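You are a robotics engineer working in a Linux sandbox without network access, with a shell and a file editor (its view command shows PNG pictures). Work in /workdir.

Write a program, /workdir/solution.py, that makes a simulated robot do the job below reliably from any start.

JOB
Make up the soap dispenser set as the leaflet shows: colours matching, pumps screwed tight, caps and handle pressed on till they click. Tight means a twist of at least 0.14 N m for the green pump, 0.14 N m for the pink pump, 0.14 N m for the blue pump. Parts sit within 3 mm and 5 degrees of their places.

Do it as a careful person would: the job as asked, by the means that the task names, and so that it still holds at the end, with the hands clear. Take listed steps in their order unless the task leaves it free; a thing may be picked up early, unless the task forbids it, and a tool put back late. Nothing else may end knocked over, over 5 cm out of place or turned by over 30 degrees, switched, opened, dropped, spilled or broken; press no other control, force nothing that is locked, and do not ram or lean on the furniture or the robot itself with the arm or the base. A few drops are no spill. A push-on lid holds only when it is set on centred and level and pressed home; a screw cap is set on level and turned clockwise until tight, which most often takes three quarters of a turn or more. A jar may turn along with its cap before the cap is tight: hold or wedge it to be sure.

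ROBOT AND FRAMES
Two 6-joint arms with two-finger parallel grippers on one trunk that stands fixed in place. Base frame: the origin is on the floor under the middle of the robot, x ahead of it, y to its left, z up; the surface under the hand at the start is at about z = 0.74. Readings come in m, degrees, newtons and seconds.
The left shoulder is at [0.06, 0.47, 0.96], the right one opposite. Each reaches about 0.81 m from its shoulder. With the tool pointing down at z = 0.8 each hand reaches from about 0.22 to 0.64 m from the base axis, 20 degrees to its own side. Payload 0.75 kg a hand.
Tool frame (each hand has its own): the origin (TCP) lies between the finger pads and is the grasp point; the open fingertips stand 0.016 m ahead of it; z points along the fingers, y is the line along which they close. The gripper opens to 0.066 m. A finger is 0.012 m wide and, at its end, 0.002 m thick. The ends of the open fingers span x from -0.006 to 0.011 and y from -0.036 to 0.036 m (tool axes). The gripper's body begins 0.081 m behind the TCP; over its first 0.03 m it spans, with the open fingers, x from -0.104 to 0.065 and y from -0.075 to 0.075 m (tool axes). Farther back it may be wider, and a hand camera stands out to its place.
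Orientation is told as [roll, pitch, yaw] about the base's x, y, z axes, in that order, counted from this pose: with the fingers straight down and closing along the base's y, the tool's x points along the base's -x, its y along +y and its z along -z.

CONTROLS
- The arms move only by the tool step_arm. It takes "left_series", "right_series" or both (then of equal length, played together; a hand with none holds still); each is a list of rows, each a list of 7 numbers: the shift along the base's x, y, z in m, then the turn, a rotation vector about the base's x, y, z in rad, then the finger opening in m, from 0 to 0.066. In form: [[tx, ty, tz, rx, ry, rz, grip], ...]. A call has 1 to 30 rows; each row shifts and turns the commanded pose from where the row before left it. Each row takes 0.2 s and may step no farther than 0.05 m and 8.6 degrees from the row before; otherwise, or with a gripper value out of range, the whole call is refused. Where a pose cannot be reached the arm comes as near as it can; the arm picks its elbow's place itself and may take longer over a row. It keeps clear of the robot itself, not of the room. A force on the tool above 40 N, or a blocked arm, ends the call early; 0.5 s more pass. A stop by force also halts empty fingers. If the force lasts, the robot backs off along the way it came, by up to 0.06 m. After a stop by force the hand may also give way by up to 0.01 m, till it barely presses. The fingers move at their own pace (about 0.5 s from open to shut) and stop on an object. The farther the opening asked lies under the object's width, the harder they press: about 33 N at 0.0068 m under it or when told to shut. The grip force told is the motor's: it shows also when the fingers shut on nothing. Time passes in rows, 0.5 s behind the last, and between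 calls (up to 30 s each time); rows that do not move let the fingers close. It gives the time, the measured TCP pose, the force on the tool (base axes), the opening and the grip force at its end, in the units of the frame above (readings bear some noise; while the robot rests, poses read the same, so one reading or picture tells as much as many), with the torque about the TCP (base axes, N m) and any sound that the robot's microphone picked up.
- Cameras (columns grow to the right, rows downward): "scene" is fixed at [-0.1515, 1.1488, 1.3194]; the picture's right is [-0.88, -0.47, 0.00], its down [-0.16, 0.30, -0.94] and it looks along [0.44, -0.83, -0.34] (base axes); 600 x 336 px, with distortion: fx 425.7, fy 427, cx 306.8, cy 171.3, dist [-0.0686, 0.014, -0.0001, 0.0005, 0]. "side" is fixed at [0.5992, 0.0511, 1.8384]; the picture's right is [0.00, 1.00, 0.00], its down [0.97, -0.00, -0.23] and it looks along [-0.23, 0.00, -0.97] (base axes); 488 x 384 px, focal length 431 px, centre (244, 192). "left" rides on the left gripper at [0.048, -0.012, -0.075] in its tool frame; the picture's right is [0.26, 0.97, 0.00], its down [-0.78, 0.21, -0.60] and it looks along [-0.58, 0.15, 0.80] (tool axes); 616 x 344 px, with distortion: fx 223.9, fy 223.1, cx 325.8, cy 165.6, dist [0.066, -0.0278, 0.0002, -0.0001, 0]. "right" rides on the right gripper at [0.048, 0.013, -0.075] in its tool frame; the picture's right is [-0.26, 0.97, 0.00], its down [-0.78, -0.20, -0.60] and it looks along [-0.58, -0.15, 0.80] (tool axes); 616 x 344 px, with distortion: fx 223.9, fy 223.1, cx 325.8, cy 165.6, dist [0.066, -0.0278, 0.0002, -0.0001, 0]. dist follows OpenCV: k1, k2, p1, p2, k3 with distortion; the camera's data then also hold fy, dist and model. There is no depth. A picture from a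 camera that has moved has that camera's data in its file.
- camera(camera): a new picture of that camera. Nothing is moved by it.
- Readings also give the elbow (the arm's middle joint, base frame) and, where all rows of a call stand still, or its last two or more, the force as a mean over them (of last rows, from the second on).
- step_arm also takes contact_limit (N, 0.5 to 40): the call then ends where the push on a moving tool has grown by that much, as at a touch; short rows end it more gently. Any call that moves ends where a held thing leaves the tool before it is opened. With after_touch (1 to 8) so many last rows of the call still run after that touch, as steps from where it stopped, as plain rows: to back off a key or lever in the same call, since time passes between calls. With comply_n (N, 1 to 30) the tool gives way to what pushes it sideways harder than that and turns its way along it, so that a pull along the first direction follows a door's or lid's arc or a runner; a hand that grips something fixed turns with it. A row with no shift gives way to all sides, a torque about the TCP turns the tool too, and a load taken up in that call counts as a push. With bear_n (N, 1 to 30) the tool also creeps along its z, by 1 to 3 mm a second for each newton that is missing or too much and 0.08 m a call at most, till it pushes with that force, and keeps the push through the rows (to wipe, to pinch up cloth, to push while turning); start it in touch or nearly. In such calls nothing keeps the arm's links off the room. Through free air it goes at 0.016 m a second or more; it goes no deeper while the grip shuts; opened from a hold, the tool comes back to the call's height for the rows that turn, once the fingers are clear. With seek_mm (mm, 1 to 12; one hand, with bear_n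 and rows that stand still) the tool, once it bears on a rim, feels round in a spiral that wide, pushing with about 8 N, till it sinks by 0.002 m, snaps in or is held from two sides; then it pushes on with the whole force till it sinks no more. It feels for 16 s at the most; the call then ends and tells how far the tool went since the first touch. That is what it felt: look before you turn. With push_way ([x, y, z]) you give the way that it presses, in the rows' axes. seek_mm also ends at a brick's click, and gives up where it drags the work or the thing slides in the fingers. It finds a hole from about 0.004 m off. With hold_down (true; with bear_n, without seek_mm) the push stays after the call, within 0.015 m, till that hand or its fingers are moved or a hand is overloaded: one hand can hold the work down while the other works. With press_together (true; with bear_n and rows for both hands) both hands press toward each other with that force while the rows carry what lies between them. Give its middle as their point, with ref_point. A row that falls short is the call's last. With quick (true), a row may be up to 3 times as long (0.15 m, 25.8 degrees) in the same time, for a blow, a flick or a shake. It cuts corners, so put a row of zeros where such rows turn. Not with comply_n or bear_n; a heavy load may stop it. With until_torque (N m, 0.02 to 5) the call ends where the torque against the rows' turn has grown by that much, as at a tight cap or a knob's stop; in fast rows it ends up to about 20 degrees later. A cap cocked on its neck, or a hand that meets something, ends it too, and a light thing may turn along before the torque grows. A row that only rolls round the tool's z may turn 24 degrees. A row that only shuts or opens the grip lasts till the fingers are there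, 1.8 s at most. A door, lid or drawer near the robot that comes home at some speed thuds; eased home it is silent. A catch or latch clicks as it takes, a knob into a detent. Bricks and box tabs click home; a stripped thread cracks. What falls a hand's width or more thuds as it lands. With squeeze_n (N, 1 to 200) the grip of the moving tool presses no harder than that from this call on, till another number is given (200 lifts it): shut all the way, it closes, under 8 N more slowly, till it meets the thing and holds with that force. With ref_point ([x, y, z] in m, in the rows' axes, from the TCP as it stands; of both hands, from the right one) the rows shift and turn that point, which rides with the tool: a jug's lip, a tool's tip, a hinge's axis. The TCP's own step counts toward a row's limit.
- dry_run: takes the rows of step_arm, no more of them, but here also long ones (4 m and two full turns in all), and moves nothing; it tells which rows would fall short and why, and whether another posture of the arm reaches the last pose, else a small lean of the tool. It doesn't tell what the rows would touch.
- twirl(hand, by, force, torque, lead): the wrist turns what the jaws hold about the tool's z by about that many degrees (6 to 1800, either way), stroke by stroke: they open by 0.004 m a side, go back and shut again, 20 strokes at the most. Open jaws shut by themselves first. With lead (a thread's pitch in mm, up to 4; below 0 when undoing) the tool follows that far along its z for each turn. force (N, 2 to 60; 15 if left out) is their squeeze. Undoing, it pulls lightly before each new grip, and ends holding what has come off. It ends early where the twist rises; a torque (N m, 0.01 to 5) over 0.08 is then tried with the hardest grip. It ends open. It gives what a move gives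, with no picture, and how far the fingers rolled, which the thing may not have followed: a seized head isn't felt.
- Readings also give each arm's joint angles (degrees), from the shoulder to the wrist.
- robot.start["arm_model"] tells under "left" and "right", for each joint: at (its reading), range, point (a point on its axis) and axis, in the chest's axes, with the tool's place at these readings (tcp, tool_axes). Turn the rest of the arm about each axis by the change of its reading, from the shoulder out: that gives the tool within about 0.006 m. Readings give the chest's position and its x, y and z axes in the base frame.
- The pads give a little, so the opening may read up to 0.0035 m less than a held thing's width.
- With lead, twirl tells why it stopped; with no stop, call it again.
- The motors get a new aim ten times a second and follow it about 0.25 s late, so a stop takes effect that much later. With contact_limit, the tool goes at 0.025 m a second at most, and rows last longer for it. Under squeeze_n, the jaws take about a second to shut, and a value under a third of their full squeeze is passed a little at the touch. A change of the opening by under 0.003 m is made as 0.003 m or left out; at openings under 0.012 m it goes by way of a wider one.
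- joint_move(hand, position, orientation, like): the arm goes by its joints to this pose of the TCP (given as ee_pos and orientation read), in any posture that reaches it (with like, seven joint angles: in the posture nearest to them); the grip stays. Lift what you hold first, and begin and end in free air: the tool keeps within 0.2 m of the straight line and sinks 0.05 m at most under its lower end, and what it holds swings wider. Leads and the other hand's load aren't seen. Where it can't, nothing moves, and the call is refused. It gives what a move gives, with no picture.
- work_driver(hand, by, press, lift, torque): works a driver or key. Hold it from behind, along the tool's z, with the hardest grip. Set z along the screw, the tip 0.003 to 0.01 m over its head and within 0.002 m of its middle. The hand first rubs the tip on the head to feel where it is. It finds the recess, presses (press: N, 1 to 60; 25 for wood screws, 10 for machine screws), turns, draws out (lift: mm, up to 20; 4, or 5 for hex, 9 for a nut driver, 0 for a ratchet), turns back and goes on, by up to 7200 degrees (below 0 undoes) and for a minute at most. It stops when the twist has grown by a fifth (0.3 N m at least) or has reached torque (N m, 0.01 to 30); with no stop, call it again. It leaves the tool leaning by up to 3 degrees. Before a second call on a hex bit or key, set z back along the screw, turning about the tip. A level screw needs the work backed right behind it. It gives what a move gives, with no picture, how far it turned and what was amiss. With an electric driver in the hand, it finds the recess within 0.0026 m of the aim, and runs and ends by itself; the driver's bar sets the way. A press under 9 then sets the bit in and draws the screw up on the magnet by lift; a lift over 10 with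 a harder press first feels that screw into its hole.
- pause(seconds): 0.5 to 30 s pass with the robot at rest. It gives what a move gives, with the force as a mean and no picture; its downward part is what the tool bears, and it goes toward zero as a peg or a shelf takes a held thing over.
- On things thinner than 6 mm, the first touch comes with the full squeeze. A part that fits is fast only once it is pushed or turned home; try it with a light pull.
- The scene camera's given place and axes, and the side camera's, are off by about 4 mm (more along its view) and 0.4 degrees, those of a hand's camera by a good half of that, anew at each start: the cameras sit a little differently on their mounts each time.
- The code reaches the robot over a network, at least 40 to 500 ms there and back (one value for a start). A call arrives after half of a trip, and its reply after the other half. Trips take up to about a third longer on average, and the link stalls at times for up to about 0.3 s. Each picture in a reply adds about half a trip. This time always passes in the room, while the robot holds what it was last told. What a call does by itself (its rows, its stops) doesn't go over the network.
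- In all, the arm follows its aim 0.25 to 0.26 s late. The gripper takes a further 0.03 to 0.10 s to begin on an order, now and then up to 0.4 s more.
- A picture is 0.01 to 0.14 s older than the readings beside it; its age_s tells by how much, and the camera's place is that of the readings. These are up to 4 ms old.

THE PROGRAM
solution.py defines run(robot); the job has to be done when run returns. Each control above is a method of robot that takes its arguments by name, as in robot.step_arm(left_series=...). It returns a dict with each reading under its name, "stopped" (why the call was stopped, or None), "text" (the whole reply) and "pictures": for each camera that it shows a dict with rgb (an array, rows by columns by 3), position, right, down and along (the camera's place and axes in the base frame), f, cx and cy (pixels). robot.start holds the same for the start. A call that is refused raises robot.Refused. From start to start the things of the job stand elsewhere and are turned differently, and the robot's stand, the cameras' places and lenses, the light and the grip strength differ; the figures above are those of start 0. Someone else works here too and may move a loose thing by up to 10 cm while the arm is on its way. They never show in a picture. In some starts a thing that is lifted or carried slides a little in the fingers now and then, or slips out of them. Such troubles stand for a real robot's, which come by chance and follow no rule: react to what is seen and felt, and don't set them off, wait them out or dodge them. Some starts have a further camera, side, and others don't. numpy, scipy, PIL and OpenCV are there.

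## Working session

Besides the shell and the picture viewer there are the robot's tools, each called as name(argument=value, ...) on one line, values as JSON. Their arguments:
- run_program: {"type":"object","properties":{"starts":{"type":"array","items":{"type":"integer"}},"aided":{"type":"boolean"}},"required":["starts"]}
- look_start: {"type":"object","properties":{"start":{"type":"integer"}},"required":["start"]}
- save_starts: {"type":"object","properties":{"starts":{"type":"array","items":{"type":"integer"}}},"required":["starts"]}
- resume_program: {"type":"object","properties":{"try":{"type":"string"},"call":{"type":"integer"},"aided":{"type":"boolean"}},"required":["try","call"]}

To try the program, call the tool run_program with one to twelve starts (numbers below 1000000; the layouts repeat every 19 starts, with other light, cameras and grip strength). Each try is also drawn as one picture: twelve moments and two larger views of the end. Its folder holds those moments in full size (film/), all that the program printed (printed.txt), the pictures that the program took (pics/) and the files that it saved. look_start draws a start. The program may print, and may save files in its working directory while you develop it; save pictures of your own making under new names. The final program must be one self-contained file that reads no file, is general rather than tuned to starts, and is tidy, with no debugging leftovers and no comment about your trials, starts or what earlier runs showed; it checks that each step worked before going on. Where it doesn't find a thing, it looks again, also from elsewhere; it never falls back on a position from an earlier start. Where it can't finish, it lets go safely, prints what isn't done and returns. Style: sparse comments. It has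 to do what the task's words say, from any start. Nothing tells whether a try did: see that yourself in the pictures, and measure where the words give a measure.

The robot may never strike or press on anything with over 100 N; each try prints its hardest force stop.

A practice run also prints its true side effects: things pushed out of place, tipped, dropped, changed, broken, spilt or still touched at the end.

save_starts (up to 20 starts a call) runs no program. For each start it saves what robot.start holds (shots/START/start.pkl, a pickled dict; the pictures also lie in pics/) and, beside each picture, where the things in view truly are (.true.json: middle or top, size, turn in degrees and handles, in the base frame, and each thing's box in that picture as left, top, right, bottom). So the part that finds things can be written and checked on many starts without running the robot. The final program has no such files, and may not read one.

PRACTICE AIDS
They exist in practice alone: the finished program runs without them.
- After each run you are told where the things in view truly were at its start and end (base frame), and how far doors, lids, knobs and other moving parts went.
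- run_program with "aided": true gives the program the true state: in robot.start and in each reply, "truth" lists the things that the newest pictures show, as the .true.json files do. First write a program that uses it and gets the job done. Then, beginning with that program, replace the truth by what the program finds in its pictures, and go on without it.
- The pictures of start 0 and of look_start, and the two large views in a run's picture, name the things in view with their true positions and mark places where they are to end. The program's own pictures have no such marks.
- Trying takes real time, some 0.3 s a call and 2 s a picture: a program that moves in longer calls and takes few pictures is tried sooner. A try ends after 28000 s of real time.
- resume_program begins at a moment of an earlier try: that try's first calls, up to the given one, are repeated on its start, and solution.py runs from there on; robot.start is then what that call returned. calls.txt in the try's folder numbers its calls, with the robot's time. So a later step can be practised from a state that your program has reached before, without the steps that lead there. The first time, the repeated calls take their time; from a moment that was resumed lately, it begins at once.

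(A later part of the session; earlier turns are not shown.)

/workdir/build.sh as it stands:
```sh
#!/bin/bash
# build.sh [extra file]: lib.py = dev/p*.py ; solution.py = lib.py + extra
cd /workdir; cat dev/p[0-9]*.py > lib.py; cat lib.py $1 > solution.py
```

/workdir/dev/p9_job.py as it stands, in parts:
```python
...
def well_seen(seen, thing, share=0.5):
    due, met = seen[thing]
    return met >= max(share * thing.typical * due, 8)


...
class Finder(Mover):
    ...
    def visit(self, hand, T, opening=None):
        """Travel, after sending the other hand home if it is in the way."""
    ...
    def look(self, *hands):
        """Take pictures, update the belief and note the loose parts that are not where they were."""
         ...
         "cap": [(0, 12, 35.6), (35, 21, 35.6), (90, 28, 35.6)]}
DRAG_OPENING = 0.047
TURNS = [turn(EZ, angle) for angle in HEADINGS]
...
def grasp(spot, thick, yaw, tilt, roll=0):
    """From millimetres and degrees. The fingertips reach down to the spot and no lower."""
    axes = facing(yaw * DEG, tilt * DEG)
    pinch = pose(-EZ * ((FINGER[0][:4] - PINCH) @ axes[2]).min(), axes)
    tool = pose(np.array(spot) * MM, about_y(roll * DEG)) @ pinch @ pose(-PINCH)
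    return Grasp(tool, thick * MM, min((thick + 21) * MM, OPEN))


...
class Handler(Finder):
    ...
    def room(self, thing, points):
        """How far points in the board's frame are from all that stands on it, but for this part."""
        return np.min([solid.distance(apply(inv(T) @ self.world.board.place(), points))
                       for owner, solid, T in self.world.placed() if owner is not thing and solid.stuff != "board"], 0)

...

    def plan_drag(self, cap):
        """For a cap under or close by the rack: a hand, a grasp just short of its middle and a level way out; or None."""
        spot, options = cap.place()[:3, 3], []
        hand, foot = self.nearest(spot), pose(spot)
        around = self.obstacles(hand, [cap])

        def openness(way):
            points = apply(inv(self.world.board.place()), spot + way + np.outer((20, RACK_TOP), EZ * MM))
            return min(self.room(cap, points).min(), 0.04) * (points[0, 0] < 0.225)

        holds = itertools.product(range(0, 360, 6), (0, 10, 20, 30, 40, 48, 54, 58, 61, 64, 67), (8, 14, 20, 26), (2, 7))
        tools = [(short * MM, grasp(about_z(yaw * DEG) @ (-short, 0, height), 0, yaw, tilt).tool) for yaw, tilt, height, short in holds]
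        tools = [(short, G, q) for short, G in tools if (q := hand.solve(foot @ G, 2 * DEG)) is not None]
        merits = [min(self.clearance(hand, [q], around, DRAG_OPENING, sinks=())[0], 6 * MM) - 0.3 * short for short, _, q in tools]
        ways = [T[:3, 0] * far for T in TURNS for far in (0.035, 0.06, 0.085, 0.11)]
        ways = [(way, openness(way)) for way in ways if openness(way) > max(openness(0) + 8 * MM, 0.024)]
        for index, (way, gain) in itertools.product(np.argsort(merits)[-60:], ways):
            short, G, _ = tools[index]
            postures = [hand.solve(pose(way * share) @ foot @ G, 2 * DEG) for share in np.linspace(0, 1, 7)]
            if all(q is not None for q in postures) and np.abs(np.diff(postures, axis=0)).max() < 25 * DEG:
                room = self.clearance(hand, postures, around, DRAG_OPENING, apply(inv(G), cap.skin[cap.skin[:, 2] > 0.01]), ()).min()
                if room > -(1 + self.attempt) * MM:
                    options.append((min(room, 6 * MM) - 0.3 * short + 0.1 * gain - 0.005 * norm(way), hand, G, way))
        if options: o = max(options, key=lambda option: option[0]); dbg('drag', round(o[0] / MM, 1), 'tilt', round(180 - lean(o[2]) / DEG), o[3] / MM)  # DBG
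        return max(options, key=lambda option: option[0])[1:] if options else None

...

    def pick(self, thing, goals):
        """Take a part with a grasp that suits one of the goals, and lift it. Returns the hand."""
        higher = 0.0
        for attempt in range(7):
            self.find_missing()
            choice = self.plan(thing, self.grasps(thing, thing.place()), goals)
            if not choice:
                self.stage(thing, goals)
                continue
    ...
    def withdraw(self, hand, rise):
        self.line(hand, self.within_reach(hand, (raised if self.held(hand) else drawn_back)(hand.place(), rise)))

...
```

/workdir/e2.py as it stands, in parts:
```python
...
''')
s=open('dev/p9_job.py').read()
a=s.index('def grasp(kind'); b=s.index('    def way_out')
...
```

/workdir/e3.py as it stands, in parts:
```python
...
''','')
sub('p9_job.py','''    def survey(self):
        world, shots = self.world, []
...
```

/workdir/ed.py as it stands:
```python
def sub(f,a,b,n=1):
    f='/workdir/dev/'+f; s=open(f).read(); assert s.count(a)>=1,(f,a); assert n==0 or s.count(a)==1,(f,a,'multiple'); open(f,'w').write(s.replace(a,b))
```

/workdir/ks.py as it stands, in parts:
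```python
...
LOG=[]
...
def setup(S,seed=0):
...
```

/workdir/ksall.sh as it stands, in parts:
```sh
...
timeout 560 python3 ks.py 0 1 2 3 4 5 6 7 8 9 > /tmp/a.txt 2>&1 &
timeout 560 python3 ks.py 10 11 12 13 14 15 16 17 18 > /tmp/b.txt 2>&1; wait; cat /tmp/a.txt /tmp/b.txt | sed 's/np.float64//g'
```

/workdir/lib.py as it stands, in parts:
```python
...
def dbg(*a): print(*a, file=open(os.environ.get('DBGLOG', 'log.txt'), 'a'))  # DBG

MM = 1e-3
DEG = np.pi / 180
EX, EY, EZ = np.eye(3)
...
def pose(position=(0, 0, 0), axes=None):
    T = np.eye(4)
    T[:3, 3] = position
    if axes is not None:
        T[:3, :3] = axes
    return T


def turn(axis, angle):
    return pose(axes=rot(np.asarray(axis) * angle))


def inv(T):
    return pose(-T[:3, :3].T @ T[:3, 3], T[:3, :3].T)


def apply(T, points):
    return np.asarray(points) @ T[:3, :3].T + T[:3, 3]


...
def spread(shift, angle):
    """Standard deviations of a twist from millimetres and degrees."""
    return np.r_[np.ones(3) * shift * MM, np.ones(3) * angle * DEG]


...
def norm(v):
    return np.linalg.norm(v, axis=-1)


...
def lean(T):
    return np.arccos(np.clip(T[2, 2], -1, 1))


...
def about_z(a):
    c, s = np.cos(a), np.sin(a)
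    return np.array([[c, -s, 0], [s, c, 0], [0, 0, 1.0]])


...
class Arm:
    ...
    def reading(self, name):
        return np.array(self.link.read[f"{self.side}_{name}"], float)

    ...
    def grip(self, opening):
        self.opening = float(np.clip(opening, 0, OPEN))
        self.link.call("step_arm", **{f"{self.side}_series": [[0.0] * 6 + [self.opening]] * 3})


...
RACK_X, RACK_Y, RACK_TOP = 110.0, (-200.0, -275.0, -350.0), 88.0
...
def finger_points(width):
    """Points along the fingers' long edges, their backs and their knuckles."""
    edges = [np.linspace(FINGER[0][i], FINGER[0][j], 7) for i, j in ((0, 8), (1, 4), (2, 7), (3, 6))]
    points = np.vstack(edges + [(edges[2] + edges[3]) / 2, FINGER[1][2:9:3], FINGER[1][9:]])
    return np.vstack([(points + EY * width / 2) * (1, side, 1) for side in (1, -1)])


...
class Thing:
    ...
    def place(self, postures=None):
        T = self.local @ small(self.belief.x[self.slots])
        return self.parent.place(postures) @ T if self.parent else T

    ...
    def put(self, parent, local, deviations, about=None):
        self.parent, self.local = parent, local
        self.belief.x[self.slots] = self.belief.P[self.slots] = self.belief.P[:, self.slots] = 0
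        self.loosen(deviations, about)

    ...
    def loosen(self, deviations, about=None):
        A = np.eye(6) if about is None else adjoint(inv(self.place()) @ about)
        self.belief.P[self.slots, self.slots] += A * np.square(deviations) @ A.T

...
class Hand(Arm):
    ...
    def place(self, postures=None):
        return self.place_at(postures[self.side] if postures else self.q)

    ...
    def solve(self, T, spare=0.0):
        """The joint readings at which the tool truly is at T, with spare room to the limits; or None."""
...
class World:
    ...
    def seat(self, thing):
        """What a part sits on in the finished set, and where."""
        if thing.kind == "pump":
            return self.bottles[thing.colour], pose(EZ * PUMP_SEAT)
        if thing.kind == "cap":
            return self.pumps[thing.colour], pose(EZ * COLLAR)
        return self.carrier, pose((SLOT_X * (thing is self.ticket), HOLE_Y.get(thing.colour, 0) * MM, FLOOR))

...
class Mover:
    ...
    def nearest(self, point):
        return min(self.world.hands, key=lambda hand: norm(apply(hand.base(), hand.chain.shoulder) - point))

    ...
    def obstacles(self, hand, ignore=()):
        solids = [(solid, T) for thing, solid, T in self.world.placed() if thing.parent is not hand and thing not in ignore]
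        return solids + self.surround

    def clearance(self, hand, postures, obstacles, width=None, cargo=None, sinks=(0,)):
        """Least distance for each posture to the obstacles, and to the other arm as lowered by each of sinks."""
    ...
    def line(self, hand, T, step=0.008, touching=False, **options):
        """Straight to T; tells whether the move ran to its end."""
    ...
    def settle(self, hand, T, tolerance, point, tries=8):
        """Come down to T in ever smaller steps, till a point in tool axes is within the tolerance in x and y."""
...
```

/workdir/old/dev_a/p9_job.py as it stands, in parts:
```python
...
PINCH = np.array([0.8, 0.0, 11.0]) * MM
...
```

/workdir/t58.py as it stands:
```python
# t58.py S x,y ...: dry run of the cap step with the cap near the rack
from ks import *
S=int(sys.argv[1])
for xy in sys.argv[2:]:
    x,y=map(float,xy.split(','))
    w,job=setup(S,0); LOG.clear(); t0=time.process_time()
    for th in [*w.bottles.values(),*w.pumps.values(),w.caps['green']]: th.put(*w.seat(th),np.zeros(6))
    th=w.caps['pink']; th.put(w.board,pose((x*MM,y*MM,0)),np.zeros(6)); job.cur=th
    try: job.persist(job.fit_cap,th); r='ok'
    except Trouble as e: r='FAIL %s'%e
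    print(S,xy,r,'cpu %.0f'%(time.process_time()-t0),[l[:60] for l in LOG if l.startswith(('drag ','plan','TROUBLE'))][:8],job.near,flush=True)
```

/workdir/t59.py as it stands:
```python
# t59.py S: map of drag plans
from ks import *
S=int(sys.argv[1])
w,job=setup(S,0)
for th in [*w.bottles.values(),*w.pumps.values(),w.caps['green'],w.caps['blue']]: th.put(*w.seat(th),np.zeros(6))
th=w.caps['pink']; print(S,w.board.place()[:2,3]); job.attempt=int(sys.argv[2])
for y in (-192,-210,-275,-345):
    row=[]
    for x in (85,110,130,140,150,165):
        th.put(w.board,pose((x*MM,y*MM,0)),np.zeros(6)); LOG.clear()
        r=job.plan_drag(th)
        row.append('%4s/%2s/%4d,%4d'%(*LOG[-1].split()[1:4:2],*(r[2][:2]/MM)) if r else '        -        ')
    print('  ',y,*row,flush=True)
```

View /workdir/runs/040_start207/film.png

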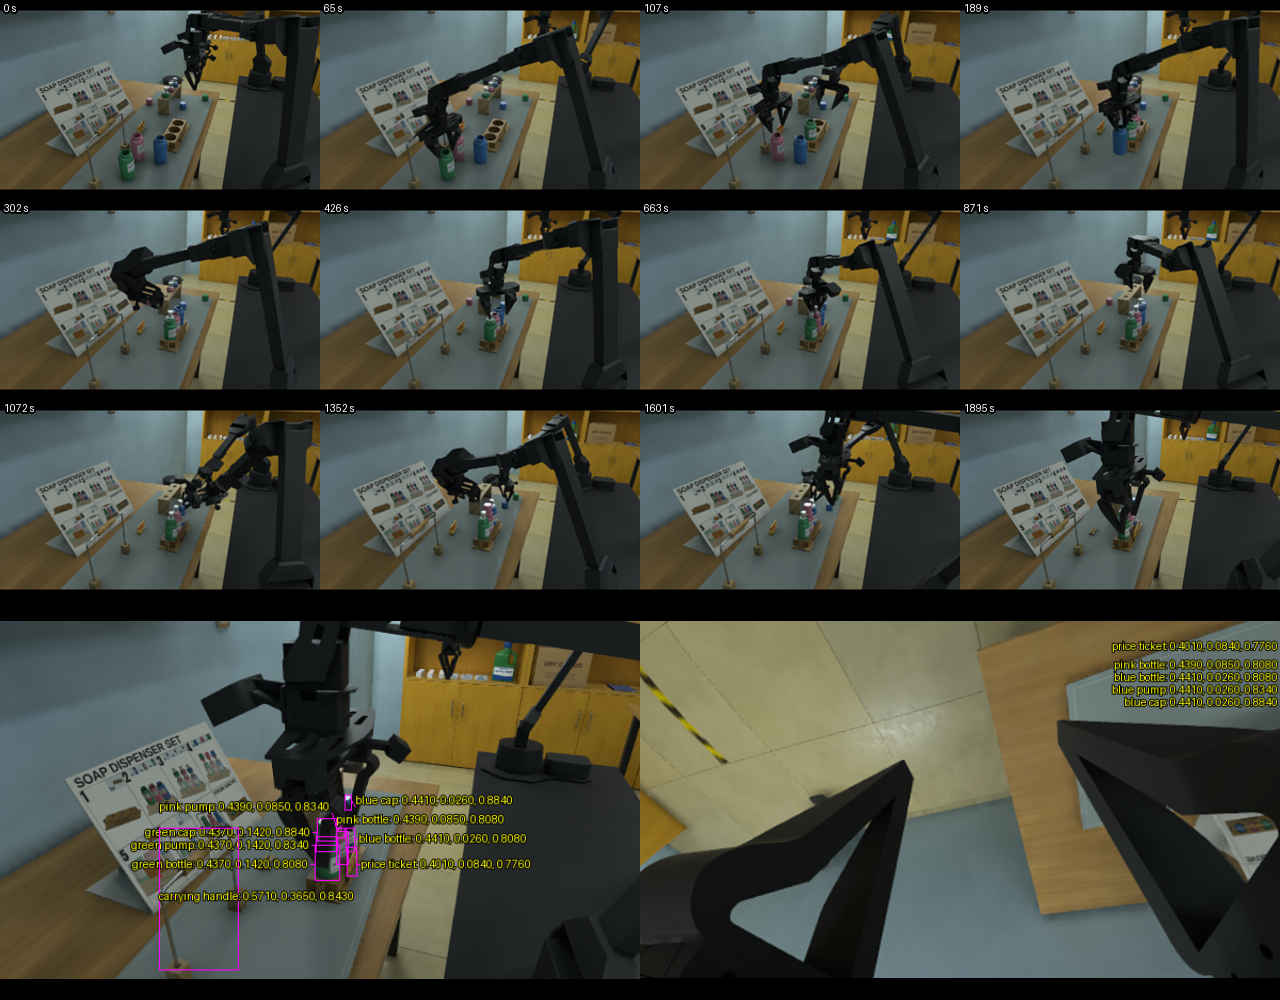

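```bash
cd /workdir; python3 - <<'E'
from ed import sub
sub('p9_job.py',"if room > -(1 + self.attempt) * MM:","if room > 0:")
E
./build.sh; cat > t64.py <<'E'
from ks import *
S=int(sys.argv[1])
w,job=setup(S,0); hand=w.hands[1]; rng=np.random.default_rng(0)
for th in [*w.bottles.values(),*w.pumps.values(),w.caps['green'],w.caps['blue']]: th.put(*w.seat(th),np.zeros(6))
th=w.caps['pink']
for x,y in eval(sys.argv[2]):
    th.put(w.board,pose((x*MM,y*MM,0)),np.zeros(6)); foot=th.place(); around=job.obstacles(hand,[th]); out=[]
    for roll in (0,20):
        def f(p):
            G=turn(EZ,p[0]*DEG)@pose(np.array([-p[3],0,p[2]])*MM)@turn(EX,p[4]*DEG)@grasp((0,0,0),0,0,p[1]).tool
            q=hand.solve(foot@G,2*DEG)
            return -99 if q is None else job.clearance(hand,[q],around,.045,sinks=())[0]/MM
        lo,hi=np.array([-180,-30,6,0,-roll]),np.array([180,70,27,8,roll])
        X=rng.uniform(lo,hi,(1500,5))
        for k in range(4):
            v=np.array([f(p) for p in X]); B=X[np.argsort(-v)[:40]]
            X=np.r_[B,(B.repeat(12,0)+rng.normal(0,1,(480,5))*(8,3,3,1.5,4)*.7**k).clip(lo-(99,0,0,0,0),hi+(99,0,0,0,0))]
        out.append((round(v.max(),1),B[0].round().astype(int).tolist()))
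    print(x,y,*out,flush=True)
E
export OMP_NUM_THREADS=1; (timeout 550 python3 t64.py 17 "[(141,-208),(110,-192),(130,-192),(140,-192),(150,-192)]" > /tmp/a.txt 2>&1 &  timeout 550 python3 t64.py 17 "[(165,-192),(150,-210),(165,-210),(150,-275),(140,-345)]" > /tmp/b.txt 2>&1; wait); cat /tmp/a.txt /tmp/b.txt | sed 's/np.float64//g'
```

```text
141 -208 ((1.3), [155, -6, 13, 7, 0]) ((5.1), [88, 0, 16, 2, -15])
110 -192 ((4.5), [88, 1, 6, 8, 0]) ((4.5), [89, 0, 6, 8, 1])
130 -192 ((1.5), [84, 5, 7, 8, 0]) ((4.2), [98, -2, 14, 7, -9])
140 -192 ((0.3), [-40, 22, 16, 4, 0]) ((4.9), [99, -1, 18, 3, -17])
150 -192 ((1.2), [159, -17, 10, 8, 0]) ((2.9), [92, 3, 21, 2, -20])
165 -192 ((2.0), [164, -27, 19, 3, 0]) ((5.6), [-172, -6, 23, 8, -16])
150 -210 ((1.3), [160, -9, 15, 1, 0]) ((3.5), [-90, 0, 22, 3, 20])
165 -210 ((2.0), [-160, -22, 15, 3, 0]) ((10.0), [184, 0, 22, 7, -17])
150 -275 ((3.4), [0, 61, 7, 8, 0]) ((7.5), [-178, 14, 17, 6, -19])
140 -345 ((3.2), [-181, 17, 27, 8, 0]) ((5.6), [-181, 21, 23, 8, -14])
```

```bash
cd /workdir && python3 - <<'E'
s=open('dev/p9_job.py').read()
a=s.index('    def plan_drag'); b=s.index('    def pick(')
s=s[:a]+'''    def level_room(self, hand, T, way, obstacles):
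        """The least clearance of the open hand as it moves from T by way."""
        postures = [hand.solve(pose(way * share) @ T, 2 * DEG) for share in np.linspace(0, 1, int(norm(way) / 0.01) + 1)]
        if any(q is None for q in postures) or np.abs(np.diff(postures, axis=0)).max(initial=0) > 15 * DEG:
            return -np.inf
        return self.clearance(hand, postures, obstacles, DRAG_OPENING, sinks=()).min()

    def cramped_grasps(self, hand, foot):
        """The roomiest grasps of a cap that stands at foot, however askew or far from its middle they are."""
        def tool(yaw, tilt, roll, short, height):
            pinch = turn(EZ, yaw * DEG) @ pose(np.array([-short, 0, height]) * MM) @ turn(EX, roll * DEG)
            return pinch @ grasp((0, 0, 0), 0, 0, tilt).tool

        bounds, around = ((-360, -30, -20, 0, 8), (360, 70, 20, 7, 24)), self.obstacles(hand)
        holds = self.random.uniform(*bounds, (2000, 5))
        for stride in (1, 0.7, 0.4, 0):
            best = sorted(holds, key=lambda hold: -self.level_room(hand, foot @ tool(*hold), 0 * EX, around))[:30]
            holds = np.clip(best + [hold + self.random.normal(0, stride, 5) * (8, 3, 4, 1.5, 3) for hold in best * 12], *bounds)
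        return [tool(*hold) for hold in best]

    def plan_drag(self, cap):
        """For a cap under or close by the rack: a hand, a grasp, where to come from and where to go; or None."""
        spot, options = cap.place()[:3, 3], []
        hand, foot = self.nearest(spot), pose(spot)

        def openness(way, heights=(20, RACK_TOP)):
            points = apply(inv(self.world.board.place()), spot + way + np.outer(heights, EZ * MM))
            return self.room(cap, points).min() * (points[0, 0] < 0.225)

        ways = [T[:3, 0] * far for T in TURNS for far in (0.035, 0.06, 0.085, 0.11)]
        exits = [way for way in ways if openness(way) > max(openness(0) + 8 * MM, 0.032)
                 and min(openness(way * share, 20) for share in (0.25, 0.5, 0.75)) > 0.019]
        legs = (ways[::4], self.obstacles(hand)), (exits, self.obstacles(hand, [cap]))
        for G in self.cramped_grasps(hand, foot) if exits else []:
            rooms = [[self.level_room(hand, foot @ G, way, around) for way in choices] for choices, around in legs]
            options.append((min(map(max, rooms)), hand, G, *(choices[np.argmax(room)] for (choices, _), room in zip(legs, rooms))))
        room, *drag = max(options, key=lambda option: option[0], default=[0])
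        if drag: dbg('drag', round(room / MM, 1), 'tilt', round(180 - lean(drag[1]) / DEG), drag[2] / MM, drag[3] / MM)  # DBG
        return drag if room > 0.5 * MM else None

    def drag(self, cap, hand, G, way_in, way_out):
        self.visit(hand, pose(cap.place()[:3, 3] + way_in) @ G, DRAG_OPENING)
        cap.loosen(spread((1.5, 1.5, 0), 0))
        if well_seen(self.look(hand), cap):
            T = pose(cap.place()[:3, 3]) @ G
            for share in (1, 0.5, 0):
                self.settle(hand, pose(way_in * share) @ T, 1.5 * MM, PINCH, 4)
            hand.grip(0)
            dbg('dragging', hand.width, hand.reading('wrist_force'))  # DBG
            self.line(hand, pose(way_out + EZ * MM) @ T, 4 * MM)
            hand.grip(0.058)
            self.withdraw(hand, 0.04)
        self.missing[cap], self.shots = [pose(way_out) @ cap.place(), cap.place()], []

'''+s[b:]
s=s.replace("DRAG_OPENING = 0.047","DRAG_OPENING = 0.045")
open('dev/p9_job.py','w').write(s)
s=open('t59.py').read()
s=s.replace("r[2][:2]","r[3][:2]").replace("'        -        '","'%4s      -      '%(LOG[-1].split()[1] if LOG else '')").replace("print('  ',y,*row,flush=True)","print('  ',y,*row,round(time.process_time()),flush=True)")
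open('t59.py','w').write(s)
E
./build.sh; export OMP_NUM_THREADS=1; (timeout 550 python3 t59.py 17 0 > /tmp/a.txt 2>&1 &  timeout 550 python3 t59.py 1 0 > /tmp/b.txt 2>&1; wait); cat /tmp/a.txt /tmp/b.txt
```

```text
17 [0.41 0.08]
   -192  4.6/41/ -95,  54 -2.5      -       -1.3      -       -2.4      -       -2.9      -       -0.0      -       56
   -210  4.7/30/ -42,  42  4.6/56/ -82,  21 -1.4      -       -1.4      -       -2.5      -       -2.3      -       117
   -275  4.7/35/ -42,  42  4.6/57/ -77,  77  4.4/61/ -95,  54 -1.9      -        2.4/ 7/  30, -51  3.2/ 7/   9,  33 173
   -345  4.7/39/ -42,  73  4.4/68/ -77,  77 -1.3      -       -1.9      -       -1.2      -        5.0/ 2/  17,  30 233
1 [ 0.36 -0.07]
   -192  4.6/48/ -95,  54 -1.7      -       -1.6      -        1.8/23/  42, -73  4.8/16/  35,   0 -1.1      -       60
   -210  4.7/35/ -42,  42  4.6/57/ -82,  21 -1.2      -        4.7/24/  42, -73 -2.3      -       -1.2      -       126
   -275  4.7/33/ -42,  73  4.6/58/ -77,  77  4.5/59/ -95,  54  4.8/23/  35,   0 -1.3      -       -0.7      -       186
   -345  4.7/35/ -42,  73  4.4/59/ -77,  77 -1.1      -        4.7/24/  35,   0  4.8/22/  35,   0 -0.5      -       241
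```

```bash
cd /workdir && python3 - <<'E'
s=open('dev/p9_job.py').read()
a=s.index('    def level_room'); b=s.index('    def pick(')
s=s[:a]+'''    def plan_drag(self, cap):
        """For a cap under or close by the rack: a hand, any grasp that there is room for and a level way out; or None."""
        spot = cap.place()[:3, 3]
        hand = self.nearest(spot)
        around = self.obstacles(hand)

        def drag(yaw, tilt, roll, short, height, far):
            pinch = turn(EZ, yaw * DEG) @ pose(np.array([-short, 0, height]) * MM) @ turn(EX, roll * DEG)
            return pinch @ grasp((0, 0, 0), 0, 0, tilt).tool, pinch[:3, 0] * far * MM

        def room(choice):
            G, way = drag(*choice)
            path = np.linspace(spot, spot + way, 8)
            postures = list(itertools.takewhile(lambda q: q is not None, (hand.solve(pose(at) @ G, 2 * DEG) for at in path)))
            if len(postures) < len(path) or np.abs(np.diff(postures, axis=0)).max() > 20 * DEG:
                return -np.inf
            path = apply(inv(self.world.board.place()), path)
            return min(self.clearance(hand, postures, around, DRAG_OPENING, sinks=()).min(), 0.23 - path[-1, 0],
                       self.room(cap, path[2:] + EZ * 0.02).min() - 0.016, self.room(cap, path[-1] + EZ * RACK_TOP * MM) - 0.026)

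        bounds = (-360, -30, -25, -7, 8, -120), (360, 70, 25, 7, 24, 120)
        choices = self.random.uniform(*bounds, (2500, 6))
        for stride in (1, 1, 0.7, 0.5, 0.3, 0):
            best = sorted(choices, key=room)[-30:]
            choices = np.clip(best + [old + self.random.normal(0, stride, 6) * (8, 4, 4, 2, 3, 6) for old in best * 10], *bounds)
        dbg('drag', round(room(best[-1]) / MM, 1), 'tilt', round(best[-1][1]), best[-1])  # DBG
        return (hand, *drag(*best[-1])) if room(best[-1]) > 0.5 * MM else None

    def drag(self, cap, hand, G, way):
        self.visit(hand, pose(cap.place()[:3, 3] + way) @ G, DRAG_OPENING)
        cap.loosen(spread((1.5, 1.5, 0), 0))
        if well_seen(self.look(hand), cap):
            T = pose(cap.place()[:3, 3]) @ G
            for share in (1, 0.5, 0):
                self.settle(hand, pose(way * share) @ T, 1.5 * MM, PINCH, 4)
            hand.grip(0)
            dbg('dragging', hand.width, hand.reading('wrist_force'))  # DBG
            self.line(hand, pose(way + EZ * MM) @ T, 4 * MM)
            hand.grip(0.058)
            self.withdraw(hand, 0.04)
        self.missing[cap], self.shots = [pose(way) @ cap.place(), cap.place()], []

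'''+s[b:]
open('dev/p9_job.py','w').write(s)
s=open('t59.py').read()
s=s.replace("r[3][:2]","r[2][:2]")
open('t59.py','w').write(s)
E
./build.sh; export OMP_NUM_THREADS=1; (timeout 550 python3 t59.py 17 0 > /tmp/a.txt 2>&1 &  timeout 550 python3 t59.py 1 0 > /tmp/b.txt 2>&1; wait); cat /tmp/a.txt /tmp/b.txt
```

```text
17 [0.41 0.08]
   -192  4.6/40/-112, -39  2.0/55/-111, -42 -0.7      -       -0.5      -        0.6/-20/  19,  -7  1.7/-24/  15,  -5 202
   -210  5.1/52/-115, -26  5.0/66/-106, -17  4.6/65/ -89, -11 -0.9      -       -0.2      -        1.3/-7/   5,   1 380
1 [ 0.36 -0.07]
   -192  4.6/40/ -89, -33 -0.4      -       -0.0      -        1.8/15/  33,  -8  4.9/12/  24,   0  5.1/-1/  30,   1 278
   -210  4.7/32/ -70,  -1  4.6/53/-107,  -8  0.6/ 7/  52,  19  3.9/24/  31,   0  4.9/13/  22,  -1  5.0/ 3/  22,   4 517
```

```bash
cd /workdir; python3 - <<'E'
s=open('dev/p9_job.py').read()
a=s.index('        def drag(yaw'); b=s.index('    def drag(self')
s=s[:a]+'''        def drag(yaw, tilt, roll, short, height, far, aside):
            pinch = turn(EZ, yaw * DEG) @ pose(np.array([-short, 0, height]) * MM) @ turn(EX, roll * DEG)
            return pinch @ grasp((0, 0, 0), 0, 0, tilt).tool, about_z((yaw + aside) * DEG)[:, 0] * far * MM

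        def room(choice):
            G, way = drag(*choice)
            postures = list(itertools.takewhile(lambda q: q is not None,
                                                (hand.solve(pose(at) @ G, 2 * DEG) for at in np.linspace(spot, spot + way, 6))))
            if len(postures) < 6 or np.abs(np.diff(postures, axis=0)).max() > 25 * DEG or norm(way) < 0.02:
                return -np.inf
            path = apply(inv(self.world.board.place()), np.linspace(spot + way / 4, spot + way, 4))
            beside, above = self.room(cap, np.array([path + EZ * 0.02, path + EZ * RACK_TOP * MM]))
            return min(*self.clearance(hand, postures, around, DRAG_OPENING, sinks=()), *beside - 0.016, above[-1] - 0.026, 0.23 - path[-1, 0])

        bounds = (-360, -30, -25, -7, 8, -120, -30), (360, 70, 25, 7, 24, 120, 30)
        choices = self.random.uniform(*bounds, (2000, 7))
        for stride in np.outer((1.5, 1, 0.7, 0.5, 0.3, 0), (8, 4, 4, 2, 3, 6, 6)):
            best = sorted(choices, key=room)[-20:]
            choices = np.clip(best + [self.random.normal(old, stride) for old in best * 12], *bounds)
        dbg('drag', round(room(best[-1]) / MM, 1), 'tilt', round(best[-1][1]), best[-1])  # DBG
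        return (hand, *drag(*best[-1])) if room(best[-1]) > 0 else None

'''+s[b:]
open('dev/p9_job.py','w').write(s)
E
./build.sh; export OMP_NUM_THREADS=1; (timeout 400 python3 t58.py 17 141,-208 140,-345 155,-200 135,-195 > /tmp/a.txt 2>&1 &  timeout 400 python3 t58.py 1 125,-200 130,-345 110,-192 140,-275 > /tmp/b.txt 2>&1; wait); cat /tmp/a.txt /tmp/b.txt | sed 's/np.float64//g; s/TROUBLE . no hand can bring the pink cap to its place/X/g' | cut -c1-600
```

```text
17 141,-208 FAIL no hand can bring the pink cap to its place cpu 143 ['drag -0.3 tilt -8 [-182.42   -7.59   -8.43   -4.15   20.82  ', 'X', 'drag -0.1 tilt 0 [158.91   0.08  -8.05   6.86  16.38 -71.03 ', 'X', 'drag -0.9 tilt 9 [-64.15   9.18   8.91   3.61  12.06  52.85 ', 'X', 'drag -0.2 tilt -6 [186.36  -5.98  -8.44   2.61  19.95 -36.82', 'X'] {}
17 140,-345 ok cpu 36 ['drag -0.1 tilt 3 [-178.55    3.42    8.16    2.21   14.49  -', 'X', 'drag 1.2 tilt 1 [204.48   0.86 -15.55   3.72  15.53 -45.87  ', 'plan pink cap 126 right tilt 33 '] {('pink cap', ('board', 'r', 'line', 'drag')): (-0.5)}
17 155,-200 ok cpu 36 ['drag 0.5 tilt -12 [169.69 -11.65  -4.37   2.93  11.21 -22.93', 'drag 4.1 tilt -10 [-173.5    -9.89  -12.82    6.22   22.76  ', 'plan pink cap 162 right tilt 38 '] {('pink cap', ('board', 'r', 'travel', 'visit')): (-3.9), ('pink cap', ('board', 'r', 'correct', 'settle')): (-2.4), ('pink cap', ('board', 'r', 'line', 'drag')): (-2.5), ('pink cap', ('board', 'r', 'line', 'withdraw')): (-3.5)}
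17 135,-195 FAIL no hand can bring the pink cap to its place cpu 133 ['drag -0.6 tilt 0 [-260.68    0.33   -7.29    3.3     8.   -1', 'X', 'drag -0.7 tilt 9 [117.94   9.2   -6.8   -1.95  10.06 -56.31 ', 'X', 'drag -1.2 tilt 10 [-258.95    9.53   -6.31    5.96   10.22  ', 'X', 'drag -0.9 tilt 10 [282.18   9.85  11.63  -4.74  15.26  59.92', 'X'] {}
1 125,-200 ok cpu 40 ['drag 0.9 tilt 66 [-334.34   65.7   -23.36    7.     20.8  -1', 'plan pink cap 6 right tilt 5 '] {('pink cap', ('board', 'r', 'line', 'settle')): (0.9), ('pink cap', ('board', 'r', 'line', 'drag')): (-1.8)}
1 130,-345 ok cpu 22 ['drag 3.7 tilt 68 [ 338.55   68.34  -11.86    6.12   23.89 -1', 'plan pink cap 1 right tilt 0 '] {}
1 110,-192 ok cpu 55 ['drag -1.1 tilt 9 [ 105.33    9.21   -8.62    5.49   12.13 -1', 'X', 'drag 0.1 tilt 43 [  38.7    42.67  -21.81    6.38   10.6  -1', 'plan pink cap 3 right tilt 3 '] {('pink cap', ('board', 'r', 'travel', 'visit')): (-2.3), ('pink cap', ('board', 'r', 'line', 'settle')): (0.4), ('pink cap', ('board', 'r', 'line', 'drag')): (-1.0)}
1 140,-275 ok cpu 23 ['drag 4.8 tilt 22 [177.24  21.78  -0.06   7.     8.   -57.81 ', 'plan pink cap 1 right tilt 0 '] {}
```

```bash
cd /workdir && python3 - <<'E'
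from ed import sub
sub('p9_job.py','''        hand = self.nearest(spot)
        around = self.obstacles(hand)

        def drag''','''        hand, between_rows = self.nearest(spot), finger_points(DRAG_OPENING) - EZ * 6 * MM
        around = self.obstacles(hand)

        def drag''')
sub('p9_job.py','''            return min(*self.clearance(hand, postures, around, DRAG_OPENING, sinks=()), *beside - 0.016, above[-1] - 0.026, 0.23 - path[-1, 0])
''','''            gaps = self.clearance(hand, postures, around, DRAG_OPENING, between_rows, ())
            return min(*gaps, gaps[-1] - 4 * MM, *beside - 0.016, above[-1] - 0.026, 0.23 - path[-1, 0])
''')
sub('p9_job.py','if room(best[-1]) > 0 else None','if room(best[-1]) > -1.5 * MM else None')
E
./build.sh; export OMP_NUM_THREADS=1; (timeout 400 python3 t58.py 17 141,-208 140,-345 155,-200 > /tmp/a.txt 2>&1 &  timeout 400 python3 t58.py 1 125,-200 130,-345 110,-192 140,-275 133,-208 > /tmp/b.txt 2>&1; wait); cat /tmp/a.txt /tmp/b.txt | sed 's/np.float64//g; s/TROUBLE . no hand can bring the pink cap to its place/X/g' | cut -c1-500
```

```text
17 141,-208 ok cpu 63 ['drag -2.2 tilt -1 [167.86  -0.81 -13.01  -7.    20.57 -53.53', 'X', 'drag -1.6 tilt -7 [179.    -7.42  -7.26  -1.09  13.08 -45.9 ', 'X', 'drag -1.5 tilt -6 [-183.16   -6.4    -7.44    1.05   12.86  ', 'plan pink cap 70 right tilt 11 ', 'plan pink cap 15 left tilt 11 ', 'plan pink cap 69 right tilt 11 '] {('pink cap', ('board', 'r', 'line', 'settle')): (-1.5), ('pink cap', ('board', 'r', 'line', 'drag')): (-3.0)}
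17 140,-345 ok cpu 79 ['drag -1.7 tilt 9 [193.1    8.94  -0.5    5.41  19.05 -27.58 ', 'X', 'drag -1.5 tilt 4 [198.26   3.86 -25.     5.68  21.52 -25.83 ', 'X', 'drag -1.7 tilt -1 [188.78  -1.16  11.32   5.27  14.39 -43.33', 'X', 'drag -1.5 tilt -6 [172.59  -6.5    7.77   6.2   12.92 -70.69', 'plan pink cap 53 right tilt 39 '] {('pink cap', ('board', 'r', 'line', 'settle')): (-1.5), ('pink cap', ('board', 'r', 'line', 'drag')): (-2.3)}
17 155,-200 ok cpu 32 ['drag -1.8 tilt 19 [  98.9    18.63   -2.54   -5.81   19.27 -', 'X', 'drag -1.2 tilt -8 [159.25  -8.31 -12.3    6.82  18.76 -78.65', 'plan pink cap 92 right tilt 25 '] {('pink cap', ('board', 'r', 'line', 'settle')): (-1.1), ('pink cap', ('board', 'r', 'line', 'drag')): (-3.0)}
1 125,-200 ok cpu 35 ['drag 2.4 tilt 58 [  13.76   58.47   11.45    6.75   14.97 -1', 'plan pink cap 1 right tilt 0 '] {}
1 130,-345 ok cpu 26 ['drag 2.3 tilt 66 [343.95  66.15 -13.87   7.    23.13 -96.77 ', 'plan pink cap 1 right tilt 0 '] {}
1 110,-192 ok cpu 33 ['drag 1.6 tilt 56 [ 22.9   55.82  23.93   3.31  22.28 -71.33 ', 'plan pink cap 3 right tilt 0 '] {}
1 140,-275 ok cpu 24 ['drag 4.8 tilt 23 [181.19  22.75  -0.2    7.    21.94 -36.32 ', 'plan pink cap 1 right tilt 0 '] {}
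1 133,-208 ok cpu 33 ['drag -1.2 tilt 62 [ 23.73  62.49 -19.26   3.81  20.34 -90.66', 'plan pink cap 7 right tilt 5 '] {('pink cap', ('board', 'r', 'line', 'settle')): (-1.2), ('pink cap', ('board', 'r', 'line', 'drag')): (-3.4)}
```

```bash
cd /workdir; cp -r dev dev_041; python3 final.py /tmp/f.py; ./build.sh
```

```text
2175 lines; longest 136 ; suspicious: []
```

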